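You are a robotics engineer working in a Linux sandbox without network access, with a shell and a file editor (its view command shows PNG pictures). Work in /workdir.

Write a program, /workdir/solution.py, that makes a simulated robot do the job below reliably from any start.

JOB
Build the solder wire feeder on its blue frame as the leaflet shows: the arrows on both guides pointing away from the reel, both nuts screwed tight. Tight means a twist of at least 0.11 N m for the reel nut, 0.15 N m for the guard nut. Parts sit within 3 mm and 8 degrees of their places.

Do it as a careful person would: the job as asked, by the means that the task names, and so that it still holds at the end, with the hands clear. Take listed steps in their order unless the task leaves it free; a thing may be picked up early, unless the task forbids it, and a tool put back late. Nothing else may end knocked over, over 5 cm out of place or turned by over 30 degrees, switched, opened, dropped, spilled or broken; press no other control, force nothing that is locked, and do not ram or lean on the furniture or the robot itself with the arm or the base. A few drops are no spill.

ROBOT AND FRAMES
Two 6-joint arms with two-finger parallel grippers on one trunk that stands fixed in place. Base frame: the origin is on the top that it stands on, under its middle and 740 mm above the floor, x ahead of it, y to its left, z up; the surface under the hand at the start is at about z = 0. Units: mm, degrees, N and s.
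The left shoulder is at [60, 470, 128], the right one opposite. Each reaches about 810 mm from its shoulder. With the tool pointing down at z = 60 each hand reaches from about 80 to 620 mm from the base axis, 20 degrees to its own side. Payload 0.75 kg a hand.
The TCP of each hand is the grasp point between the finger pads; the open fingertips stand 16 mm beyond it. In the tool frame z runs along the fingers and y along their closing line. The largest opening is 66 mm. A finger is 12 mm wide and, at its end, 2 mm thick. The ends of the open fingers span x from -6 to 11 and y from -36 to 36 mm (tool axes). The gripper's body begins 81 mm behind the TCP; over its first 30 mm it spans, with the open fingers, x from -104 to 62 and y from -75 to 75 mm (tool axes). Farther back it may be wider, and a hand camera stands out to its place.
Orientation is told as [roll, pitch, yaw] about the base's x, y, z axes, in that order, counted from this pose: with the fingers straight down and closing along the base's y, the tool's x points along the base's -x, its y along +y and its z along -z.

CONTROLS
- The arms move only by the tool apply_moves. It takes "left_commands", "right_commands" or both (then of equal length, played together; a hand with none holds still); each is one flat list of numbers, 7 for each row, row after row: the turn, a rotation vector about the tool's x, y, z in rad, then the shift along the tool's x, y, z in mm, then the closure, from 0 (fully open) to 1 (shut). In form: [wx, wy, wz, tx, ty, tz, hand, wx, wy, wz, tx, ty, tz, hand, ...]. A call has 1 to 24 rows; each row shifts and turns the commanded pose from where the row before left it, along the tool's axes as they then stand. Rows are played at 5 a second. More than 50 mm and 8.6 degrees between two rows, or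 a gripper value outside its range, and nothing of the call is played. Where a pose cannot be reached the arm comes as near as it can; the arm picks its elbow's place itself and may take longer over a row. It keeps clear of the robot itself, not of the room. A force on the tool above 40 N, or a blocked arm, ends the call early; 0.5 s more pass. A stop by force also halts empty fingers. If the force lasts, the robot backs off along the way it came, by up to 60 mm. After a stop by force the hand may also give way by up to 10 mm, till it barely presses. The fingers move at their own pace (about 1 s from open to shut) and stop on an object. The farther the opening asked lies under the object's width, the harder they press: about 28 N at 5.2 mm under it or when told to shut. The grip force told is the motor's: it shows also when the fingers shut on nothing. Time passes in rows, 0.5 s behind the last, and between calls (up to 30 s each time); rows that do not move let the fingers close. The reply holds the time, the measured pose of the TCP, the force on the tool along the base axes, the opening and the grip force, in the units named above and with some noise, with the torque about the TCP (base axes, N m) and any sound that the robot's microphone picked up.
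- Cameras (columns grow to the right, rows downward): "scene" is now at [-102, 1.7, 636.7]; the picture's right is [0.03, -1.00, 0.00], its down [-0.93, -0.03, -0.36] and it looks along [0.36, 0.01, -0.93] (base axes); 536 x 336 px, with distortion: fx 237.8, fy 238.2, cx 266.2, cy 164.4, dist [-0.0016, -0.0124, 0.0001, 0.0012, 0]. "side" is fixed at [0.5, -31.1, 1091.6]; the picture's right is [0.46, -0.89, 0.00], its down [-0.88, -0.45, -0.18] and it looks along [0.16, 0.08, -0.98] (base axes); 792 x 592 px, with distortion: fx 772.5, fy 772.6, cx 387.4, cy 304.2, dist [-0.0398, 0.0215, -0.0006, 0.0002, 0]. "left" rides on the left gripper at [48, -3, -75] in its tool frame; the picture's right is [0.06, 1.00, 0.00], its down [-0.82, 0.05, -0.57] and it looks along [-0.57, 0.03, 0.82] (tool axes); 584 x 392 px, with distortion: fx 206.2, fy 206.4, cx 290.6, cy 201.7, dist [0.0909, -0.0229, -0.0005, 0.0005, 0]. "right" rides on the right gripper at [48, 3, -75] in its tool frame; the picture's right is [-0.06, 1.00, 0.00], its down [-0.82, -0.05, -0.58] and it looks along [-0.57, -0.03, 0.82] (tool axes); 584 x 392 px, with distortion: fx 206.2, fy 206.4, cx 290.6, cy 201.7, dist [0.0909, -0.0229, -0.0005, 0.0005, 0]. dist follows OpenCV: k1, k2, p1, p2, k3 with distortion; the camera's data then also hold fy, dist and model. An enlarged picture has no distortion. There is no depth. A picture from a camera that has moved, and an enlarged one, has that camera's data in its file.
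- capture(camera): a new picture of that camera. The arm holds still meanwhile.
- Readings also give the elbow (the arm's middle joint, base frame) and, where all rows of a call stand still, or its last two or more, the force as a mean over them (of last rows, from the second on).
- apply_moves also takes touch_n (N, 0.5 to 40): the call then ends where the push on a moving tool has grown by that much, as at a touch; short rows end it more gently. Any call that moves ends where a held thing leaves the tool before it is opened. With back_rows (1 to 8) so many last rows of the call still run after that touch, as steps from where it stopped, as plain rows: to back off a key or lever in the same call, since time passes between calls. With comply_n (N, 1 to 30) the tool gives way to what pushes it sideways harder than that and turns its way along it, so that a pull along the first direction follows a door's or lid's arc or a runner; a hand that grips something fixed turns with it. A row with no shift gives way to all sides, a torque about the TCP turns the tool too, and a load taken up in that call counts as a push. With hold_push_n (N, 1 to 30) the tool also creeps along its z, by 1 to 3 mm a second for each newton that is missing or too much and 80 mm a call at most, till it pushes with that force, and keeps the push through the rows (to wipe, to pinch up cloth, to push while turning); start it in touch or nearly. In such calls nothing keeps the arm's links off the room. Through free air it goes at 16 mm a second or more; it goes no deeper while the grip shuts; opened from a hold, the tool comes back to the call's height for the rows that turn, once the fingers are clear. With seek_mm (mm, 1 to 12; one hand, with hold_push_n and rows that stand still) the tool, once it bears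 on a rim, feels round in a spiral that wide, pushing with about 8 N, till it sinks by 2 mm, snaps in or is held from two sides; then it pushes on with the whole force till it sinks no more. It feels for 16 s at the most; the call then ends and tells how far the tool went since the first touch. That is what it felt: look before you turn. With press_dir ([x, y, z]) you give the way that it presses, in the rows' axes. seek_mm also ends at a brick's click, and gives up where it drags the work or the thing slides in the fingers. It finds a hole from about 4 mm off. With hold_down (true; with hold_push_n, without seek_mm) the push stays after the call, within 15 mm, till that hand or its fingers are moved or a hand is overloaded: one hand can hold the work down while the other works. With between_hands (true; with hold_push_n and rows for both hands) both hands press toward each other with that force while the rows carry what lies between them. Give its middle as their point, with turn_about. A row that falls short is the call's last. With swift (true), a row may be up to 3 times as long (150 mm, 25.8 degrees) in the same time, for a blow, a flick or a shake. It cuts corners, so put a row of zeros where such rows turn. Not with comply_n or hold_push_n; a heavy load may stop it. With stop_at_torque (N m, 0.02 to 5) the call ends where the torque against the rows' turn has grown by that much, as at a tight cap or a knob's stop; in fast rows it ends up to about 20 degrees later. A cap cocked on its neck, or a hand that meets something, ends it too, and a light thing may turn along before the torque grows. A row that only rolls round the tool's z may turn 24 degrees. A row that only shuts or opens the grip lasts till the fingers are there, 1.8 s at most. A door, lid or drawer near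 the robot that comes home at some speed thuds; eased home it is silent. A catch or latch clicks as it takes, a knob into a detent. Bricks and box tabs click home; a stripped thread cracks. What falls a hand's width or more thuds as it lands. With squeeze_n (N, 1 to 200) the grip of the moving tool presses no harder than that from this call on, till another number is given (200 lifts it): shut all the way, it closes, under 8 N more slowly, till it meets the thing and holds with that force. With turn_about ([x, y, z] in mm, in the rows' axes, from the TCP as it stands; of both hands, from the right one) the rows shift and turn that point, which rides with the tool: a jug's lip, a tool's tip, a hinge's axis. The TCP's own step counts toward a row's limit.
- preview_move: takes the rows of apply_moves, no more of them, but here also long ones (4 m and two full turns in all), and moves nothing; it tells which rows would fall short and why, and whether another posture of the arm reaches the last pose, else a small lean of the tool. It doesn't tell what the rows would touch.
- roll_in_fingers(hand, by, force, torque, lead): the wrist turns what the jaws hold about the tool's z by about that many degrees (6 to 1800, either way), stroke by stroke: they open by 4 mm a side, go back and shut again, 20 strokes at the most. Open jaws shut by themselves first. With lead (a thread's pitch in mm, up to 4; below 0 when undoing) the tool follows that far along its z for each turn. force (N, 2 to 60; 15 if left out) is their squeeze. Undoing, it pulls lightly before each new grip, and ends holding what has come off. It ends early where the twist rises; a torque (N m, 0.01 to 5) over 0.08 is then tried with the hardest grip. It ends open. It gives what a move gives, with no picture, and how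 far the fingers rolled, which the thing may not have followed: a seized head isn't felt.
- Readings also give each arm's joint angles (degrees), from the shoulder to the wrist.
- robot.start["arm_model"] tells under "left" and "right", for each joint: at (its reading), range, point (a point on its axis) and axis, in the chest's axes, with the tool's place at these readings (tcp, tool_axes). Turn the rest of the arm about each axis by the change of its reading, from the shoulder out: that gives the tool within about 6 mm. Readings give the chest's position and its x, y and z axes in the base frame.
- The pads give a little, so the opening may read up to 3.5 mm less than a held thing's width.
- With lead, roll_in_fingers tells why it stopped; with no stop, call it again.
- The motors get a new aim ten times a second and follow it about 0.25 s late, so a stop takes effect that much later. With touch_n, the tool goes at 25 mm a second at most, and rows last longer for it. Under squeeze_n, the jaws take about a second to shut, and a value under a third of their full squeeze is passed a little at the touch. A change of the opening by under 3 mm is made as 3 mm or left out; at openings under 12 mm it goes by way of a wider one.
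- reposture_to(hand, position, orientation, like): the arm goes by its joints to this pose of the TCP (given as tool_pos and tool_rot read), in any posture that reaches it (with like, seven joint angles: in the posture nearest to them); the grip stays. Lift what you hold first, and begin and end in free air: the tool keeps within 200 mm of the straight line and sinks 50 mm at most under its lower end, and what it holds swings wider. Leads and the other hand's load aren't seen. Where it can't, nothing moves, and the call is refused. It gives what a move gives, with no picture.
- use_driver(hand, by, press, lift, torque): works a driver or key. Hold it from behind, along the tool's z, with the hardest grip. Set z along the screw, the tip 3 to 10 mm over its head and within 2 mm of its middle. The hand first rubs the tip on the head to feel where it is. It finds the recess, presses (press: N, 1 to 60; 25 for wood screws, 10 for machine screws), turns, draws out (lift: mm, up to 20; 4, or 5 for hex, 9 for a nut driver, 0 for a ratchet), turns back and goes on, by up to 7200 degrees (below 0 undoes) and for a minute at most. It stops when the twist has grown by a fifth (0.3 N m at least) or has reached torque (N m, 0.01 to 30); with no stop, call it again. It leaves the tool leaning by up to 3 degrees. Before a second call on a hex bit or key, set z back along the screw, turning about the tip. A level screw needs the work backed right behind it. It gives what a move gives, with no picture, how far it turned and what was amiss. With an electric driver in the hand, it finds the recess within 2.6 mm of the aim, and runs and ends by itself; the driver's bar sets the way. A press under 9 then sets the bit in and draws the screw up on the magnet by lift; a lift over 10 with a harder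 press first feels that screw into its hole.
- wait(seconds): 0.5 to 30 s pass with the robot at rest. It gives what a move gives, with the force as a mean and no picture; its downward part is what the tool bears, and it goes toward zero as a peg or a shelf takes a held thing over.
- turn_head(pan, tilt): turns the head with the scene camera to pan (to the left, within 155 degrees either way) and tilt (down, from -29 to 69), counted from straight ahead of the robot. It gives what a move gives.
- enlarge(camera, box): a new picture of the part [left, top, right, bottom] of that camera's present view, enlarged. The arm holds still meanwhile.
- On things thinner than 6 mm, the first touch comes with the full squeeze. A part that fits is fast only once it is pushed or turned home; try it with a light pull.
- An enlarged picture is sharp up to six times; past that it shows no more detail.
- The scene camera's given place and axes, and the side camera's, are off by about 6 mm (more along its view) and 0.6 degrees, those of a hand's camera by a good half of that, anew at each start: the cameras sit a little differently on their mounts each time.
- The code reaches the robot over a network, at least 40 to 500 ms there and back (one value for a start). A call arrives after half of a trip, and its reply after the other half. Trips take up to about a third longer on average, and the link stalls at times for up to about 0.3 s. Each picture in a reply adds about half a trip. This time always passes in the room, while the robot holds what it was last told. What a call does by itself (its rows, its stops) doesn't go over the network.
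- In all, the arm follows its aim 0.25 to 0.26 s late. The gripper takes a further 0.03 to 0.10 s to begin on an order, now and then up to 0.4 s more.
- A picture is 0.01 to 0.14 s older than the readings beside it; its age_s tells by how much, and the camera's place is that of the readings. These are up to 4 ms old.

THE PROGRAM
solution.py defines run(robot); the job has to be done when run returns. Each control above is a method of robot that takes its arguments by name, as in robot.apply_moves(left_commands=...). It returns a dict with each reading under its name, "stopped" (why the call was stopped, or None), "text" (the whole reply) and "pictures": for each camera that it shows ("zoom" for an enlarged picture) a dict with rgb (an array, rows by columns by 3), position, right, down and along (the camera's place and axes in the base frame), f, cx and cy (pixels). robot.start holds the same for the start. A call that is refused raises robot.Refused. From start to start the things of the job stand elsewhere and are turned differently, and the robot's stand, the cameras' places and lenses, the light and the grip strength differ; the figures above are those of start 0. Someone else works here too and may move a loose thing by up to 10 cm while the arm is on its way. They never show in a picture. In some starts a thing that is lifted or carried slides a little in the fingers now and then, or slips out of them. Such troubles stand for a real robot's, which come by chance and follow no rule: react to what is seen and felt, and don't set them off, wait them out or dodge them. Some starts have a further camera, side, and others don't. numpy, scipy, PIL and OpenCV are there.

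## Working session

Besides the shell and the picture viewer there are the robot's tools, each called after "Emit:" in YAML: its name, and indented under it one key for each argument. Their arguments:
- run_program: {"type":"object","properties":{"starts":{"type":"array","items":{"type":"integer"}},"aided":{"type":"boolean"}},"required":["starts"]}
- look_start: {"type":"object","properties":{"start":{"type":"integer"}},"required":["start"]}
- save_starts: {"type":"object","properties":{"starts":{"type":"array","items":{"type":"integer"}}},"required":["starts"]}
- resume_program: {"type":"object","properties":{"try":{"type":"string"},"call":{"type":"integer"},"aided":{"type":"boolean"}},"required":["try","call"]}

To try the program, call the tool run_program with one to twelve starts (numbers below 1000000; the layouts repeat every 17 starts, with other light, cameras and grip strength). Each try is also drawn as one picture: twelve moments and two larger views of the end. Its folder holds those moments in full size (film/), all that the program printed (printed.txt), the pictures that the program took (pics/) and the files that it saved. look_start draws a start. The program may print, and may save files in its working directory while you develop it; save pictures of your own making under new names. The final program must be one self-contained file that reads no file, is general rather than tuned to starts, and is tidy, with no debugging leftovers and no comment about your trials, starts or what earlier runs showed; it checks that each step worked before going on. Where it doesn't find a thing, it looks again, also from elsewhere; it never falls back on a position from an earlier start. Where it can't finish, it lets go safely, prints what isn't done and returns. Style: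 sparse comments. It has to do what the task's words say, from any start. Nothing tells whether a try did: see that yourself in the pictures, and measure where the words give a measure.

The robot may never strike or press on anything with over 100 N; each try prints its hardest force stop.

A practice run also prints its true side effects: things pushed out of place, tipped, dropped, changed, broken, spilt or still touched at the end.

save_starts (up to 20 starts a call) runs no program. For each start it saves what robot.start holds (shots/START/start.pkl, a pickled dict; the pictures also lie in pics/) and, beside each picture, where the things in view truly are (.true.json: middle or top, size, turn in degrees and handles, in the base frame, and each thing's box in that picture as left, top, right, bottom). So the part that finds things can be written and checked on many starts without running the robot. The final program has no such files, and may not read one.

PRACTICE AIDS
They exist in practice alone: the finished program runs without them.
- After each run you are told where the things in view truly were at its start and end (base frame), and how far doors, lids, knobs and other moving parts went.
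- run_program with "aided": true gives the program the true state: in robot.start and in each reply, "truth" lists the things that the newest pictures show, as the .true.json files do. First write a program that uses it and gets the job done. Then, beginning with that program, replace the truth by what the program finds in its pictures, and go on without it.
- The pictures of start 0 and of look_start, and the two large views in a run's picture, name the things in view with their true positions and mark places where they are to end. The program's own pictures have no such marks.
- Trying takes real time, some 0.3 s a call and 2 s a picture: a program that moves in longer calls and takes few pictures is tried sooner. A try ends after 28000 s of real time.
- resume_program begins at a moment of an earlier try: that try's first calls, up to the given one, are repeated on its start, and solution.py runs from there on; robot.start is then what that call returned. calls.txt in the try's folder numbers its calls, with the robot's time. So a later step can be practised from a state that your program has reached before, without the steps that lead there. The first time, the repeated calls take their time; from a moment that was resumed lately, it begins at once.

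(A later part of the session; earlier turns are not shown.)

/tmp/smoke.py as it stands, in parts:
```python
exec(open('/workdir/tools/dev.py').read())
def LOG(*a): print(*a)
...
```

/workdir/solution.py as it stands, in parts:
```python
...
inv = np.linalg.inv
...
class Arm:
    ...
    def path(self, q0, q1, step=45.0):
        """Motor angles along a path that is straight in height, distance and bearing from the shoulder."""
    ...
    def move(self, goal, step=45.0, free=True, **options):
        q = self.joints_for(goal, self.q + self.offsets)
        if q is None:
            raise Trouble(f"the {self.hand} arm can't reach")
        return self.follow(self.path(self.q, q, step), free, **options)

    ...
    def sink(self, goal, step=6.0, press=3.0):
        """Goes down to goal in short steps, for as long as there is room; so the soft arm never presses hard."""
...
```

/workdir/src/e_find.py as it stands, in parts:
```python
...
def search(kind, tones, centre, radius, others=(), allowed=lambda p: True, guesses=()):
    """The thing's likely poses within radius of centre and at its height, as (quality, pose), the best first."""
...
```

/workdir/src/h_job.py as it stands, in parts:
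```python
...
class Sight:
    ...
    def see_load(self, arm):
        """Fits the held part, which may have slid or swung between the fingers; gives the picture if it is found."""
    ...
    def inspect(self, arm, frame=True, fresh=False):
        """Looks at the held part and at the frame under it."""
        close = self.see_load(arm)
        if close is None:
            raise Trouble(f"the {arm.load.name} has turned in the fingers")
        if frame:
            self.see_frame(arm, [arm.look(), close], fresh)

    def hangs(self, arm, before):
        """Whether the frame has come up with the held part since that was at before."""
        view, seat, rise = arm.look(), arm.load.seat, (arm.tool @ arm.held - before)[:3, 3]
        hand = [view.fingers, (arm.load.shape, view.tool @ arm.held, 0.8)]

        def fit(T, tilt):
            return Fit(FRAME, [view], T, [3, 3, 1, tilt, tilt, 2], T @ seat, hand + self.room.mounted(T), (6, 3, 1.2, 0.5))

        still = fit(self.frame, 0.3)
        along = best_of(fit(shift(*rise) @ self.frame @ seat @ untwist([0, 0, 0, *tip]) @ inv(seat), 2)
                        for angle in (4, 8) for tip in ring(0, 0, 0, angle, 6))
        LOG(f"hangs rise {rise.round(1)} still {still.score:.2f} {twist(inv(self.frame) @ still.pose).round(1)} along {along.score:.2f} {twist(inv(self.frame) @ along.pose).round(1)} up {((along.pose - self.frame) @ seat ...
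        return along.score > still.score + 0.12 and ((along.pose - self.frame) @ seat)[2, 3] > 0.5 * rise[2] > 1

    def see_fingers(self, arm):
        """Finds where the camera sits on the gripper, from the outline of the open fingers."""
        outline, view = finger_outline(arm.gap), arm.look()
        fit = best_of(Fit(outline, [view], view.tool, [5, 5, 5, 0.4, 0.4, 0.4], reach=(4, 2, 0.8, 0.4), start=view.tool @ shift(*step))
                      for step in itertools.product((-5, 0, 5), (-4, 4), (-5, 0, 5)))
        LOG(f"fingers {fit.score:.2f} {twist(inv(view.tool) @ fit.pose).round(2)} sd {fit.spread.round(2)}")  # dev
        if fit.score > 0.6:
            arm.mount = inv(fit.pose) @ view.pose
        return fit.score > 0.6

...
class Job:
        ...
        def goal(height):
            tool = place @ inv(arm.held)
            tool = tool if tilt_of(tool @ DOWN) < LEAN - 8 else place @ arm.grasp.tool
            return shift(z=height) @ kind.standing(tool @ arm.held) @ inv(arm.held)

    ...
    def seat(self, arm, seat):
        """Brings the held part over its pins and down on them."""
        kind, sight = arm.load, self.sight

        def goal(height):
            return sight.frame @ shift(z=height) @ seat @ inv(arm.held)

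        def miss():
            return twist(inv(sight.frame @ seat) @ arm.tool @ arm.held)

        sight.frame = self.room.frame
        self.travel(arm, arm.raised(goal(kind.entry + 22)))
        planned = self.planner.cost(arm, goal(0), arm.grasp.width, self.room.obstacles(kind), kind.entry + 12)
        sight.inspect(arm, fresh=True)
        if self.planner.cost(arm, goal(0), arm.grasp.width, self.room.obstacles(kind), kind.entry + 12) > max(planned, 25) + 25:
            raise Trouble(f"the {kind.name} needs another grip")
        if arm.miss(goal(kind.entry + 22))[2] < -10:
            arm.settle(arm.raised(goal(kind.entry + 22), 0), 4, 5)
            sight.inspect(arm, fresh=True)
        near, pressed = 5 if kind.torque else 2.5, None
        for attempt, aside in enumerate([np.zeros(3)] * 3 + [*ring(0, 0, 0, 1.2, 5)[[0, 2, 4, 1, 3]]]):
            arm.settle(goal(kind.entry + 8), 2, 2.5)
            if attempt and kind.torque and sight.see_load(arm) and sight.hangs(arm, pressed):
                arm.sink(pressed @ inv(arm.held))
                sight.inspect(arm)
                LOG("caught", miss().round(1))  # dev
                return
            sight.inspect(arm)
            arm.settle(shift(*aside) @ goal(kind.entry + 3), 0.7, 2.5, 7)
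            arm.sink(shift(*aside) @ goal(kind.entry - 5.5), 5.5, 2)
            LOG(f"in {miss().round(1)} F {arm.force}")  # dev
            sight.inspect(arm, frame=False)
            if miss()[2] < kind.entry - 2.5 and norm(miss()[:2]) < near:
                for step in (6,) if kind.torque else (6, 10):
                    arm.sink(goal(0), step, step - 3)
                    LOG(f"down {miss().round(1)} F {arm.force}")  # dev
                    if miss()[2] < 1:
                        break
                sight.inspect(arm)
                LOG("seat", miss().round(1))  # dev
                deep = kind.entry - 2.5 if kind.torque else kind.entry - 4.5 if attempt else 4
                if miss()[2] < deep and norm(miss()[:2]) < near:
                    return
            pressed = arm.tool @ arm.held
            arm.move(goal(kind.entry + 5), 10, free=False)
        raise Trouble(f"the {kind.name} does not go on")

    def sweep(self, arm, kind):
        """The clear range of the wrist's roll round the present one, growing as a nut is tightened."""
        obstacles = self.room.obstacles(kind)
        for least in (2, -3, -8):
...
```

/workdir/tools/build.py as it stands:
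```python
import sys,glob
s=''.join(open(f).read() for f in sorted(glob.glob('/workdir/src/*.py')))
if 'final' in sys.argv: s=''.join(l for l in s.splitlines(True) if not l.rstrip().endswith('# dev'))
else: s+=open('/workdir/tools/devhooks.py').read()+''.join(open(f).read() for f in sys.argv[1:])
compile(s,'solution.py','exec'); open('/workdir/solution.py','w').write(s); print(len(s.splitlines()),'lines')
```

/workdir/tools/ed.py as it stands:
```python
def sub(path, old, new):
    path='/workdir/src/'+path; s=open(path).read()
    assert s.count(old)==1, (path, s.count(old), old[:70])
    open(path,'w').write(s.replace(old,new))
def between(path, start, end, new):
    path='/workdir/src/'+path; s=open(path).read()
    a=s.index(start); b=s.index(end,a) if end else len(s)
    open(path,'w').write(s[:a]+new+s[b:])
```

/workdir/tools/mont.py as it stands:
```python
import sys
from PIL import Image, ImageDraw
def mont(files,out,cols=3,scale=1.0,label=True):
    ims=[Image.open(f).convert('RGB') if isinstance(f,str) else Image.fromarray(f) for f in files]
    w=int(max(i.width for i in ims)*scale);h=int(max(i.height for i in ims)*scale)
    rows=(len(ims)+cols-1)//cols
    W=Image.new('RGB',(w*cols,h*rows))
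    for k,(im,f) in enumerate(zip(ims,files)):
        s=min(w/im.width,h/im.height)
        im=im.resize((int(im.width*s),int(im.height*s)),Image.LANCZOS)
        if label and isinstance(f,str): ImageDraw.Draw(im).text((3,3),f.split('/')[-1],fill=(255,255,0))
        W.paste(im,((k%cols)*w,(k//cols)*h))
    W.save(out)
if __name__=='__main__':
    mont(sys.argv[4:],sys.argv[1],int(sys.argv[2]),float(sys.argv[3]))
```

```bash
cd /workdir; awk '/===== reel nut/{p=1} p' runs/038_start102/log.txt | sed -n '/^\[74[0-9]/,/^\[834/p' | cut -c1-170; cd runs/038_start102; python3 ../../tools/mont.py /tmp/m.png 3 0.55 $(ls v7[5-9]*_frame.jpg v8[01]*_frame.jpg | head -9); python3 ../../tools/mont.py /tmp/m2.png 5 0.62 $(ls v7[5-9]*_held.jpg v8[012]*_held.jpg v826* | head -15)
```

```text
[740 1084]   centre 1 [ 0.4  0.1  0.6 -0.1  0.   0. ] F [ 0.5 -0.1  1.6] z 21.3
[741 1085] gripped gap 32.1 of 33.4, [ 0.1 -0.2  2.6]
[742 1086]   settle 1 [ 0.6  0.3  0.5  0.3 -0.   0.2] F [-0.2  1.9 -3.4] z 40.5
[743 1086] held 0.68 moved [-0.1  0.3 -0.6 -0.2  0.4 -0. ] sd [0.11 0.05 0.16 0.39 0.32 0.01] gap 32.1
[745 1090] held 0.72 moved [ 0.  -0.  -0.1 -0.1  0.1 -0. ] sd [0.1  0.05 0.14 0.37 0.36 0.01] gap 32.1
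[746 1090] frame 0.69/0.62 moved [-1.7  0.  -0.1  0.5 -0.8  0.2] sd [0.14 0.17 0.36 0.32 0.28 0.1 ]
[747 1093]   settle 1 [ 0.7  0.2  1.  -0.5 -0.1  0. ] F [ 2.1 -5.8  0. ] z 133.3
[748 1093] held 0.71 moved [ 0. -0. -0. -0.  0.  0.] sd [0.1  0.05 0.15 0.37 0.36 0.01] gap 32.1
[749 1093] frame 0.66/0.61 moved [ 0.  -0.3 -0.   0.7 -0.8 -0.1] sd [0.13 0.17 0.33 0.32 0.26 0.09]
[750 1095]   settle 1 [-0.4 -0.4 -0.8  0.2 -0.  -0.2] F [ 0.2 -0.2  1.3] z 121.3
[751 1095] held 0.70 moved [-0.  0.  0. -0. -0. -0.] sd [0.11 0.05 0.16 0.37 0.35 0.01] gap 32.1
[752 1095] frame 0.68/0.65 moved [-0.  -0.3  0.3  0.2 -0.2 -0. ] sd [0.11 0.13 0.24 0.23 0.19 0.08]
[753 1098]   settle 1 [-0.1 -1.   1.4 -0.3 -0.3  0.2] F [ 2.5 -4.8  1. ] z 114.3
[754 1099]   settle 2 [-0.5  0.7  0.3 -0.1 -0.1  0.1] F [ 2.5 -5.5  0.6] z 115.4
[755 1100]   settle 3 [-0.2  0.7  0.2  0.  -0.   0.1] F [ 0.3  3.7 -1.3] z 115.5
[756 1101]   settle 4 [ 0.1  0.3 -0.   0.1  0.  -0.2] F [-1.   3.9 -1.4] z 115.7
[757 1103]   sink 8.5 -> 5.2 F [ 0.  -0.3  6.3]
[758 1104]   sink 5.2 -> 5.2 F [-1.2  0.5 13. ]
[759 1106]   sink 5.2 -> 5.1 F [-2.3  1.5 13.2]
[759 1106] in [-1.5  3.4 12.  -0.3  0.4  0.2] F [-2.3  1.5 13.2]
[760 1106] held 0.69 moved [-0.  -0.   0.   0.  -0.2  0. ] sd [0.11 0.05 0.16 0.38 0.36 0.01] gap 32.1
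[762 1109]   settle 1 [ 0.3  0.9  1.4 -0.   0.   0. ] F [-1.4  5.1 -1.6] z 119.3
[763 1109] held 0.69 moved [ 0.  -0.  -0.   0.  -0.1  0. ] sd [0.11 0.05 0.15 0.38 0.36 0.01] gap 32.1
[764 1109] hangs rise [ 2.6 -0.2  7. ] still 0.67 [ 1.1  0.2  0.5 -0.3  0.2 -0.3] along 0.71 [ 1.  -0.4  0.6  1.3  0.6 -0.5] up 1.7
[765 1109] held 0.70 moved [-0.  0. -0.  0.  0.  0.] sd [0.11 0.05 0.15 0.38 0.35 0.01] gap 32.1
[766 1109] frame 0.68/0.65 moved [ 0.1  0.1  0.3  0.2 -0.  -0.1] sd [0.11 0.13 0.23 0.23 0.19 0.08]
[767 1113]   settle 1 [ 0.3 -0.1 -0.8  0.2  0.2 -0. ] F [-0.7 -1.4  1.9] z 116.8
[768 1114]   sink 9.3 -> 6.3 F [-0.3 -0.1  1.2]
[769 1116]   sink 6.3 -> 2.3 F [ 0.9 -2.9  2.1]
[770 1117]   sink 2.3 -> 1.0 F [ 2.4 -2.7  3.7]
[770 1117] in [-0.7 -2.3  7.8 -0.7  0.4  0.1] F [ 2.4 -2.7  3.7]
[771 1117] held 0.62 moved [ 0.  -0.   0.1 -1.3 -0.8  0. ] sd [0.13 0.06 0.18 0.42 0.44 0.01] gap 32.1
[773 1122]   settle 1 [ 0.6  4.5 10.5 -1.6 -0.9  0.2] F [ -1.   -3.8 -13.6] z 110.3
[774 1123]   settle 2 [ 0.8  3.5  4.9 -0.9 -0.5  0.2] F [ -2.7  -3.4 -14.5] z 116.0
[775 1124]   settle 3 [ 0.8  1.9  1.7 -0.3 -0.1  0.3] F [ -1.   -3.8 -14.1] z 119.2
[776 1125]   settle 4 [ 0.4  0.7  0.5  0.  -0.2 -0.2] F [ -1.5  -3.2 -14.2] z 120.5
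[777 1125] held 0.71 moved [ 0.1  0.1  0.4  0.  -3.7 -0. ] sd [0.1  0.05 0.14 0.4  0.35 0.01] gap 32.1
[778 1125] hangs rise [-2.1  2.4 11.8] still 0.68 [-5.4  1.8  0.1 -0.2  0.3  0.4] along 0.57 [-5.7 -1.7  3.1 10.   1.   0.2] up 7.1
[779 1125] held 0.72 moved [-0.1 -0.   0.1  0.  -0.4 -0. ] sd [0.1  0.05 0.14 0.4  0.34 0.01] gap 32.1
[780 1125] frame 0.67/0.64 moved [-6.4  1.7 -0.5  0.  -0.1  0.8] sd [0.13 0.13 0.25 0.25 0.2  0.09]
[781 1129]   settle 1 [ -1.8 -11.6 -21.4   2.3   1.1  -0.4] F [ 1.4 -5.5  0.2] z 137.5
[782 1130]   settle 2 [  1.   -4.8 -10.5   1.    0.9  -0.2] F [ 0.3 -0.1  2. ] z 126.5
[783 1132]   settle 3 [-0.1 -3.1 -4.3  0.4  0.4 -0.3] F [ 0.6 -0.5  8.4] z 120.1
[784 1133]   settle 4 [ 0.1 -3.1 -4.2  0.6  0.2 -0.2] F [ 0.9  1.  10.2] z 120.1
[785 1134]   settle 5 [ 0.1 -3.  -4.   0.7  0.3 -0.1] F [ 1.8  0.6 14.3] z 119.9
[786 1135]   settle 6 [ 0.4 -2.9 -4.   0.7  0.3  0.1] F [ 2.3  0.4 14.2] z 119.9
[787 1136]   settle 7 [ 0.4 -2.5 -3.5  0.7  0.4  0. ] F [ 3.6 -1.3 17.1] z 119.4
[788 1138]   sink 12.1 -> 12.0 F [ 2.5  1.8 19. ]
[789 1139]   sink 12.0 -> 10.9 F [ 2.1  2.1 20.4]
[789 1139] in [-1.7 -2.  17.6 -0.7  0.7  0.1] F [ 2.1  2.1 20.4]
[790 1139] held 0.63 moved [-0.6  0.  -0.5  1.6 -6.   0. ] sd [0.11 0.06 0.14 0.42 0.41 0.01] gap 31.9
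[792 1143]   settle 1 [-0.5  3.   2.8 -0.7 -0.1 -0.3] F [ 0.2 -0.6  2.6] z 117.0
[793 1144]   settle 2 [-0.5  3.8  2.7 -0.9 -0.2 -0.3] F [-0.5  2.5 -0.6] z 117.1
[794 1146]   settle 3 [-1.1  2.1  2.  -0.5 -0.2  0.1] F [-0.6  3.6 -2.2] z 117.7
[795 1147]   settle 4 [ 0.5  1.1  1.8 -0.3  0.  -0.1] F [-0.7  0.8 -1. ] z 118.3
[796 1147] held 0.69 moved [ 0.1 -0.  -0.4  0.5 -1.5  0. ] sd [0.09 0.05 0.11 0.37 0.37 0.01] gap 31.9
[797 1147] hangs rise [-3.1  1.4  0.6] still 0.64 [ 0.7 -0.5 -0.  -0.1  0.2 -0.2] along 0.69 [ 0.6 -0.6 -0.1  0.3  0.3 -0.2] up 0.4
[798 1147] held 0.70 moved [-0.  -0.   0.   0.1 -0.2  0. ] sd [0.09 0.05 0.11 0.37 0.37 0.01] gap 31.9
[799 1147] frame 0.66/0.63 moved [ 0.4 -0.7 -0.2  0.2  0.7 -0.2] sd [0.12 0.12 0.22 0.25 0.18 0.07]
[800 1151]   settle 1 [ 1.6  3.4  1.3 -0.1 -0.2  0.1] F [-1.5  5.3 13.4] z 114.1
[801 1152]   settle 2 [ 2.9  1.6  1.9 -0.3  0.1  0.2] F [-3.4  7.9  9.5] z 113.9
[802 1154]   settle 3 [ 3.   1.4  1.9 -0.1  0.4  0.5] F [ 1.  -5.1  4. ] z 113.9
[803 1155]   settle 4 [-2.  -1.2  0.9  0.3 -0.  -0.1] F [-1.3 -0.3  0.1] z 113.8
[804 1156]   settle 5 [-2.3 -1.6  0.8  0.3 -0.2 -0.4] F [-1.2  2.3 -1.8] z 113.9
[805 1157]   settle 6 [-1.4 -0.5  0.6  0.2 -0.2 -0.2] F [-0.5  2.1 -1.4] z 114.3
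[806 1158]   settle 7 [-0.6  0.1  0.4  0.1 -0.  -0.1] F [ 0.   2.3 -1.7] z 114.6
[807 1160]   sink 8.0 -> 6.5 F [ 0.9  1.2 10.5]
[808 1161]   sink 6.5 -> 2.5 F [ 1.8  2.7 15.6]
[809 1163]   sink 2.5 -> 2.5 F [ 2.1  2.3 15.2]
[809 1163] in [ 0.4 -3.4  9.3 -0.   0.3  0.1] F [ 2.1  2.3 15.2]
[810 1163] held 0.62 moved [-0.5 -0.  -0.  -1.3 -3.1 -0. ] sd [0.09 0.07 0.12 0.46 0.42 0.01] gap 31.9
[811 1166]   sink 9.5 -> 8.3 F [ 1.8 -2.   7.5]
[812 1168]   sink 8.3 -> 8.1 F [ 1.4  6.7 21.2]
[812 1168] down [ 0.3 -3.4  8.  -0.5  0.5  0.2] F [ 1.4  6.7 21.2]
[813 1168] held 0.69 moved [ 0.5 -0.2 -1.4 -0.2 -2.3  0. ] sd [0.09 0.09 0.11 0.5  0.37 0.01] gap 32.1
[814 1168] frame 0.62/0.55 moved [ 0.2 -0.4 -0.2  0.1  0.1  0.1] sd [0.14 0.11 0.22 0.26 0.2  0.08]
[814 1168] seat [ 1.1 -3.9  9.7 -0.2 -1.6  0.1]
[816 1168] sweep [-156.  154.] -116
[817 1171]   pressed [183.1  97.5 106.7] F [-1.2  6.4 12.8] bias [ 0.39 -0.15 -0.2   0.28 -0.48  0.04]
[818 1175] STOP stopped in row 11 (left hand): the torque grew by the amount asked; the commanded pose is now the measured one [   4.9   -3.9   -1.2   -0.4   -0.  -157.5]
[818 1175] stroke -116 -3 [182.7  95.2 101.7] Tz -0.14 F [-0.1  0.2  3.5] gap 31.5
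[820 1178]   centre 0 [-0.5 -6.5 -0.7  0.6 -0.4 -0.8] F [-0.5  0.1  2.9] z 104.0
[821 1179]   centre 1 [-0.9 -6.2 -0.7  0.4 -0.6 -0.9] F [-0.8 -1.2  5.4] z 104.0
[822 1180]   centre 2 [-0.6 -5.7 -0.7  0.7 -0.5 -0.3] F [-2.3 -2.   5.9] z 103.8
[823 1181]   centre 3 [-0.1 -5.4 -0.8  0.5 -0.3  0.2] F [-3.5 -1.7  6.9] z 103.7
[826 1184] refine 0.21 moved [ 4.2  1.3  1.  -0.1  0.  -0. ] z 82.5 sd [0.2  0.09 0.2  0.28 0.28 0.01] arrow 0.00
[826 1184] TROUBLE the reel nut is not where it was
[828 1184] frame 0.62/0.42 moved [ 0.1  0.5  0.2 -1.2  0.1  0.2] sd [0.14 0.09 0.24 0.15 0.2  0.1 ]
[828 1184] check reel nut 0.64 [ 0.6 -0.4  7.4 -0.4  0.1 -0. ] sd [0.17 0.13 0.11 0.32 0.37 0.01] arrow 0.00
[831 1192] frame 0.68/0.56 moved [-0.4  1.4  0.5 -0.5  0.6 -0. ] sd [0.05 0.06 0.23 0.17 0.15 0.05]
[831 1192] check reel nut 0.71 [ 0.1 -0.4  6.1  0.2 -0.4 -0. ] sd [0.33 0.34 0.2  0.76 0.77 0.01] arrow 0.00
[834 1198] frame 0.63/0.56 moved [ 1.1  0.   0.   0.7 -0.3  0.1] sd [0.03 0.04 0.3  0.13 0.24 0.05]
```

View /tmp/m2.png

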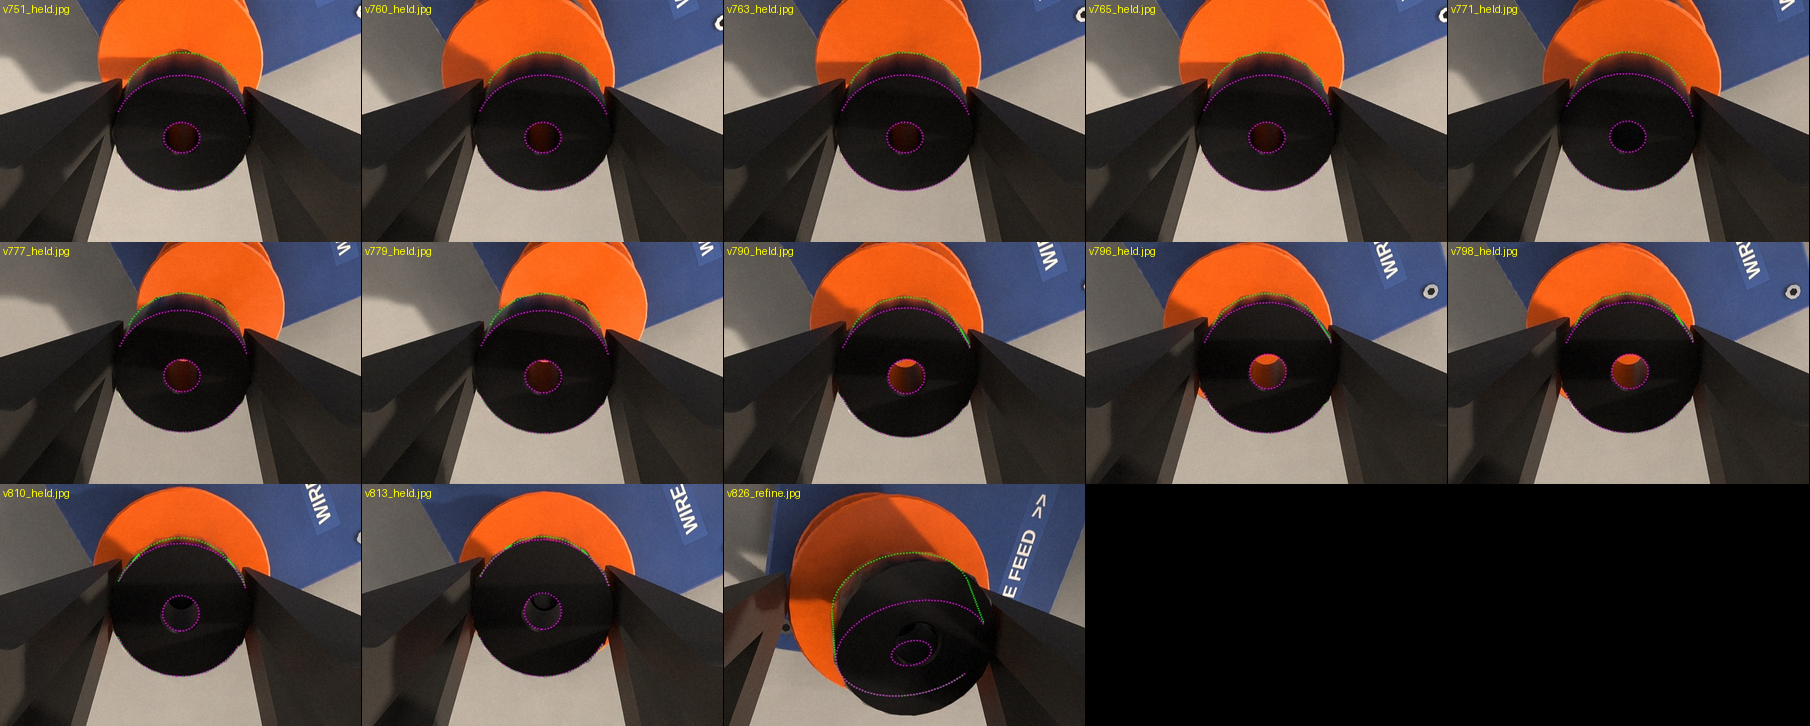

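```bash
cd /workdir; cat > /tmp/k5.py <<'E'
import glob,re,numpy as np
rows=[]
for f in sorted(glob.glob('/workdir/runs/0[23]*/log.txt')):
    if int(f.split('/')[3][:3])<26: continue
    kind=None; prev=''; L=open(f).read().splitlines()
    for i,l in enumerate(L):
        m=re.search(r'===== (.*)',l)
        if m: kind=m.group(1).strip()
        m=re.search(r'settle 1 \[([^\]]*)\] F \[([^\]]*)\]',l)
        if m and kind:
            v=np.array(m.group(1).split(),float); F=np.array(m.group(2).split(),float)
            if 'gripped' in L[i-1] and 'nut' in kind: rows.append(('lift',v[2],F[2],f.split('/')[3],kind))
            elif ('] in [' in L[i-2] or '] seat [' in L[i-1]): rows.append(('retry',v[2],F[2],f.split('/')[3],kind))
a=np.array([r[1:3] for r in rows if r[0]=='lift']); print(len(a),'lift lag',np.percentile(a[:,0],[0,5,50,95,100]).round(1),'Fz',np.percentile(a[:,1],[0,5,50,95,100]).round(1))
for r in rows:
    if r[0]=='retry': print(r)
E
python3 /tmp/k5.py
```

```text
119 lift lag [-3.5 -1.7  0.7  5.1  6.8] Fz [-4.2 -3.5 -2.6 -1.7 -1. ]
('retry', np.float64(2.8), np.float64(-3.0), '027_start34', 'pinch lever')
('retry', np.float64(2.2), np.float64(-2.9), '027_start34', 'pinch lever')
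('retry', np.float64(1.6), np.float64(-0.7), '027_start34', 'pinch lever')
('retry', np.float64(1.5), np.float64(-1.4), '027_start34', 'pinch lever')
('retry', np.float64(0.4), np.float64(-2.0), '027_start34', 'outlet guide')
('retry', np.float64(0.1), np.float64(-2.3), '027_start41', 'pinch roller')
('retry', np.float64(2.1), np.float64(-1.0), '027_start43', 'reel nut')
('retry', np.float64(0.3), np.float64(-2.9), '027_start47', 'outlet guide')
('retry', np.float64(2.0), np.float64(-0.3), '027_start48', 'pinch lever')
('retry', np.float64(0.5), np.float64(-2.4), '027_start49', 'pinch roller')
('retry', np.float64(-0.5), np.float64(-3.6), '027_start49', 'pinch roller')
('retry', np.float64(3.4), np.float64(-1.2), '029_start57', 'reel nut')
('retry', np.float64(-6.1), np.float64(-2.5), '029_start58', 'guard nut')
('retry', np.float64(2.8), np.float64(-1.0), '029_start61', 'drive roller')
('retry', np.float64(0.5), np.float64(-3.2), '030_start67', 'drive roller')
('retry', np.float64(-0.9), np.float64(-3.4), '030_start67', 'roller guard')
('retry', np.float64(1.8), np.float64(-4.3), '030_start67', 'roller guard')
('retry', np.float64(0.1), np.float64(-3.2), '030_start69', 'outlet guide')
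('retry', np.float64(0.6), np.float64(-3.6), '030_start69', 'outlet guide')
('retry', np.float64(1.6), np.float64(-2.4), '030_start70', 'pinch roller')
('retry', np.float64(1.4), np.float64(-1.6), '038_start102', 'reel nut')
('retry', np.float64(10.5), np.float64(-13.6), '038_start102', 'reel nut')
('retry', np.float64(2.8), np.float64(2.6), '038_start102', 'reel nut')
('retry', np.float64(-1.6), np.float64(-2.1), '038_start53', 'roller guard')
('retry', np.float64(3.2), np.float64(-2.1), '038_start53', 'guard nut')
('retry', np.float64(2.3), np.float64(-2.7), '038_start53', 'guard nut')
('retry', np.float64(0.9), np.float64(-2.4), '038_start53', 'reel nut')
('retry', np.float64(0.6), np.float64(-3.2), '038_start53', 'reel nut')
('retry', np.float64(1.5), np.float64(-2.2), '038_start61', 'inlet guide')
('retry', np.float64(0.1), np.float64(-1.2), '038_start61', 'guard nut')
('retry', np.float64(2.6), np.float64(-3.6), '038_start61', 'guard nut')
('retry', np.float64(3.0), np.float64(-1.2), '038_start61', 'reel nut')
('retry', np.float64(1.6), np.float64(-1.6), '038_start61', 'reel nut')
```

```bash
cd /workdir; cat > /tmp/e3.py <<'E'
import sys; sys.path.insert(0,'/workdir/tools')
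from ed import sub
p='/workdir/src/h_job.py'; s=open(p).read()
a=s.index('    def hangs(self'); b=s.index('    def see_fingers(self')
open(p,'w').write(s[:a]+s[b:])
f='h_job.py'
sub(f,'''        near, pressed = 5 if kind.torque else 2.5, None
''','''        near = 5 if kind.torque else 2.5
''')
sub(f,'''            if attempt and kind.torque and sight.see_load(arm) and sight.hangs(arm, pressed):
                arm.sink(pressed @ inv(arm.held))
                sight.inspect(arm)
                LOG("caught", miss().round(1))  # dev
                return
''','')
sub(f,'''            pressed = arm.tool @ arm.held
            arm.move(goal(kind.entry + 5), 10, free=False)
''','''            pressed = arm.tool
            arm.move(goal(kind.entry + 8), 10, free=False)
            LOG(f"pulled {miss().round(1)} F {arm.force}")  # dev
            if kind.torque and arm.force[2] < -8:
                arm.move(pressed, 10, free=False)
                return
''')
sub(f,'''        """Brings the held part over its pins and down on them."""
''','''        """Brings the held part over its pins and down on them; a nut that resists a light pull is on its stud."""
''')
E
python3 /tmp/e3.py; diff src_bak8/h_job.py src/h_job.py; for f in src/*.py; do cmp $f src_bak8/$(basename $f); done; python3 tools/build.py final; python3 tools/lint.py | grep -v "unused local\|in top"; python3 /tmp/smoke.py; grep -n "LOG\|SHOW\|# dev\|TAP\|open(" solution.py; cp solution.py /tmp/final_039.py; cp -r src src_bak9
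```

```text
342c342
<         """Brings the held part over its pins and down on them."""
---
>         """Brings the held part over its pins and down on them; a nut that resists a light pull is on its stud."""
359a360
>         near = 5 if kind.torque else 2.5
367c368
<             if miss()[2] < kind.entry - 2.5 and norm(miss()[:2]) < 2.5:
---
>             if miss()[2] < kind.entry - 2.5 and norm(miss()[:2]) < near:
376c377
<                 if miss()[2] < deep and norm(miss()[:2]) < 2.5:
---
>                 if miss()[2] < deep and norm(miss()[:2]) < near:
378c379,384
<             arm.move(goal(kind.entry + 5), 10, free=False)
---
>             pressed = arm.tool
>             arm.move(goal(kind.entry + 8), 10, free=False)
>             LOG(f"pulled {miss().round(1)} F {arm.force}")  # dev
>             if kind.torque and arm.force[2] < -8:
>                 arm.move(pressed, 10, free=False)
>                 return
482c488
<         """Finds a part that may lie anywhere."""
---
>         """The pose of a part that may lie anywhere; None if it is not found."""
496c502
<             raise Missing(f"the {kind.name} is nowhere in sight")
---
>             return None
525,526c531,532
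<                 self.room.loose[kind] = self.hunt(kind)
<                 off = inv(self.room.frame @ kind.seat) @ self.room.loose[kind]
---
>                 found = self.hunt(kind)
>                 off = np.eye(4) if found is None else inv(self.room.frame @ kind.seat) @ found
527a534,536
>                 if found is None and miss is None:
>                     raise Missing(f"the {kind.name} is nowhere in sight")
>                 self.room.loose[kind] = found
src/h_job.py src_bak8/h_job.py differ: byte 18587, line 342
1897 lines
unused globals ['run']
unknown attrs ['Refused', '_replace', 'apply_moves', 'arm', 'capture', 'enlarge', 'equations', 'final', 'pick', 'preview_move', 'reposture_to', 'simplices', 'start', 'turn_head', 'volume', 'width', 'x']
unused defs/attrs ['run']
long lines []
frame [(np.float64(0.88), array([171.,  -6.,  29.]))] 1.3033721446990967
9 guard nut right
sweep [-157.  153.] 113
9 reel nut left
sweep [124. 154.] 124
sweep [114. 154.] 124
sweep [-156.  154.] 124
frame [(np.float64(0.84), array([169.,  30.,  43.]))] 1.2415883541107178
0 guard nut right
sweep [-154.  156.] -64
0 reel nut left
sweep [-158.  152.] -128
[]
/workdir/runs/024_start6/pics/469_right.png [(np.float64(1.09), array([ 403., -250.,   -2.])), (np.float64(1.09), array([ 403., -250.,   -2.]))] 0.5679938793182373
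```

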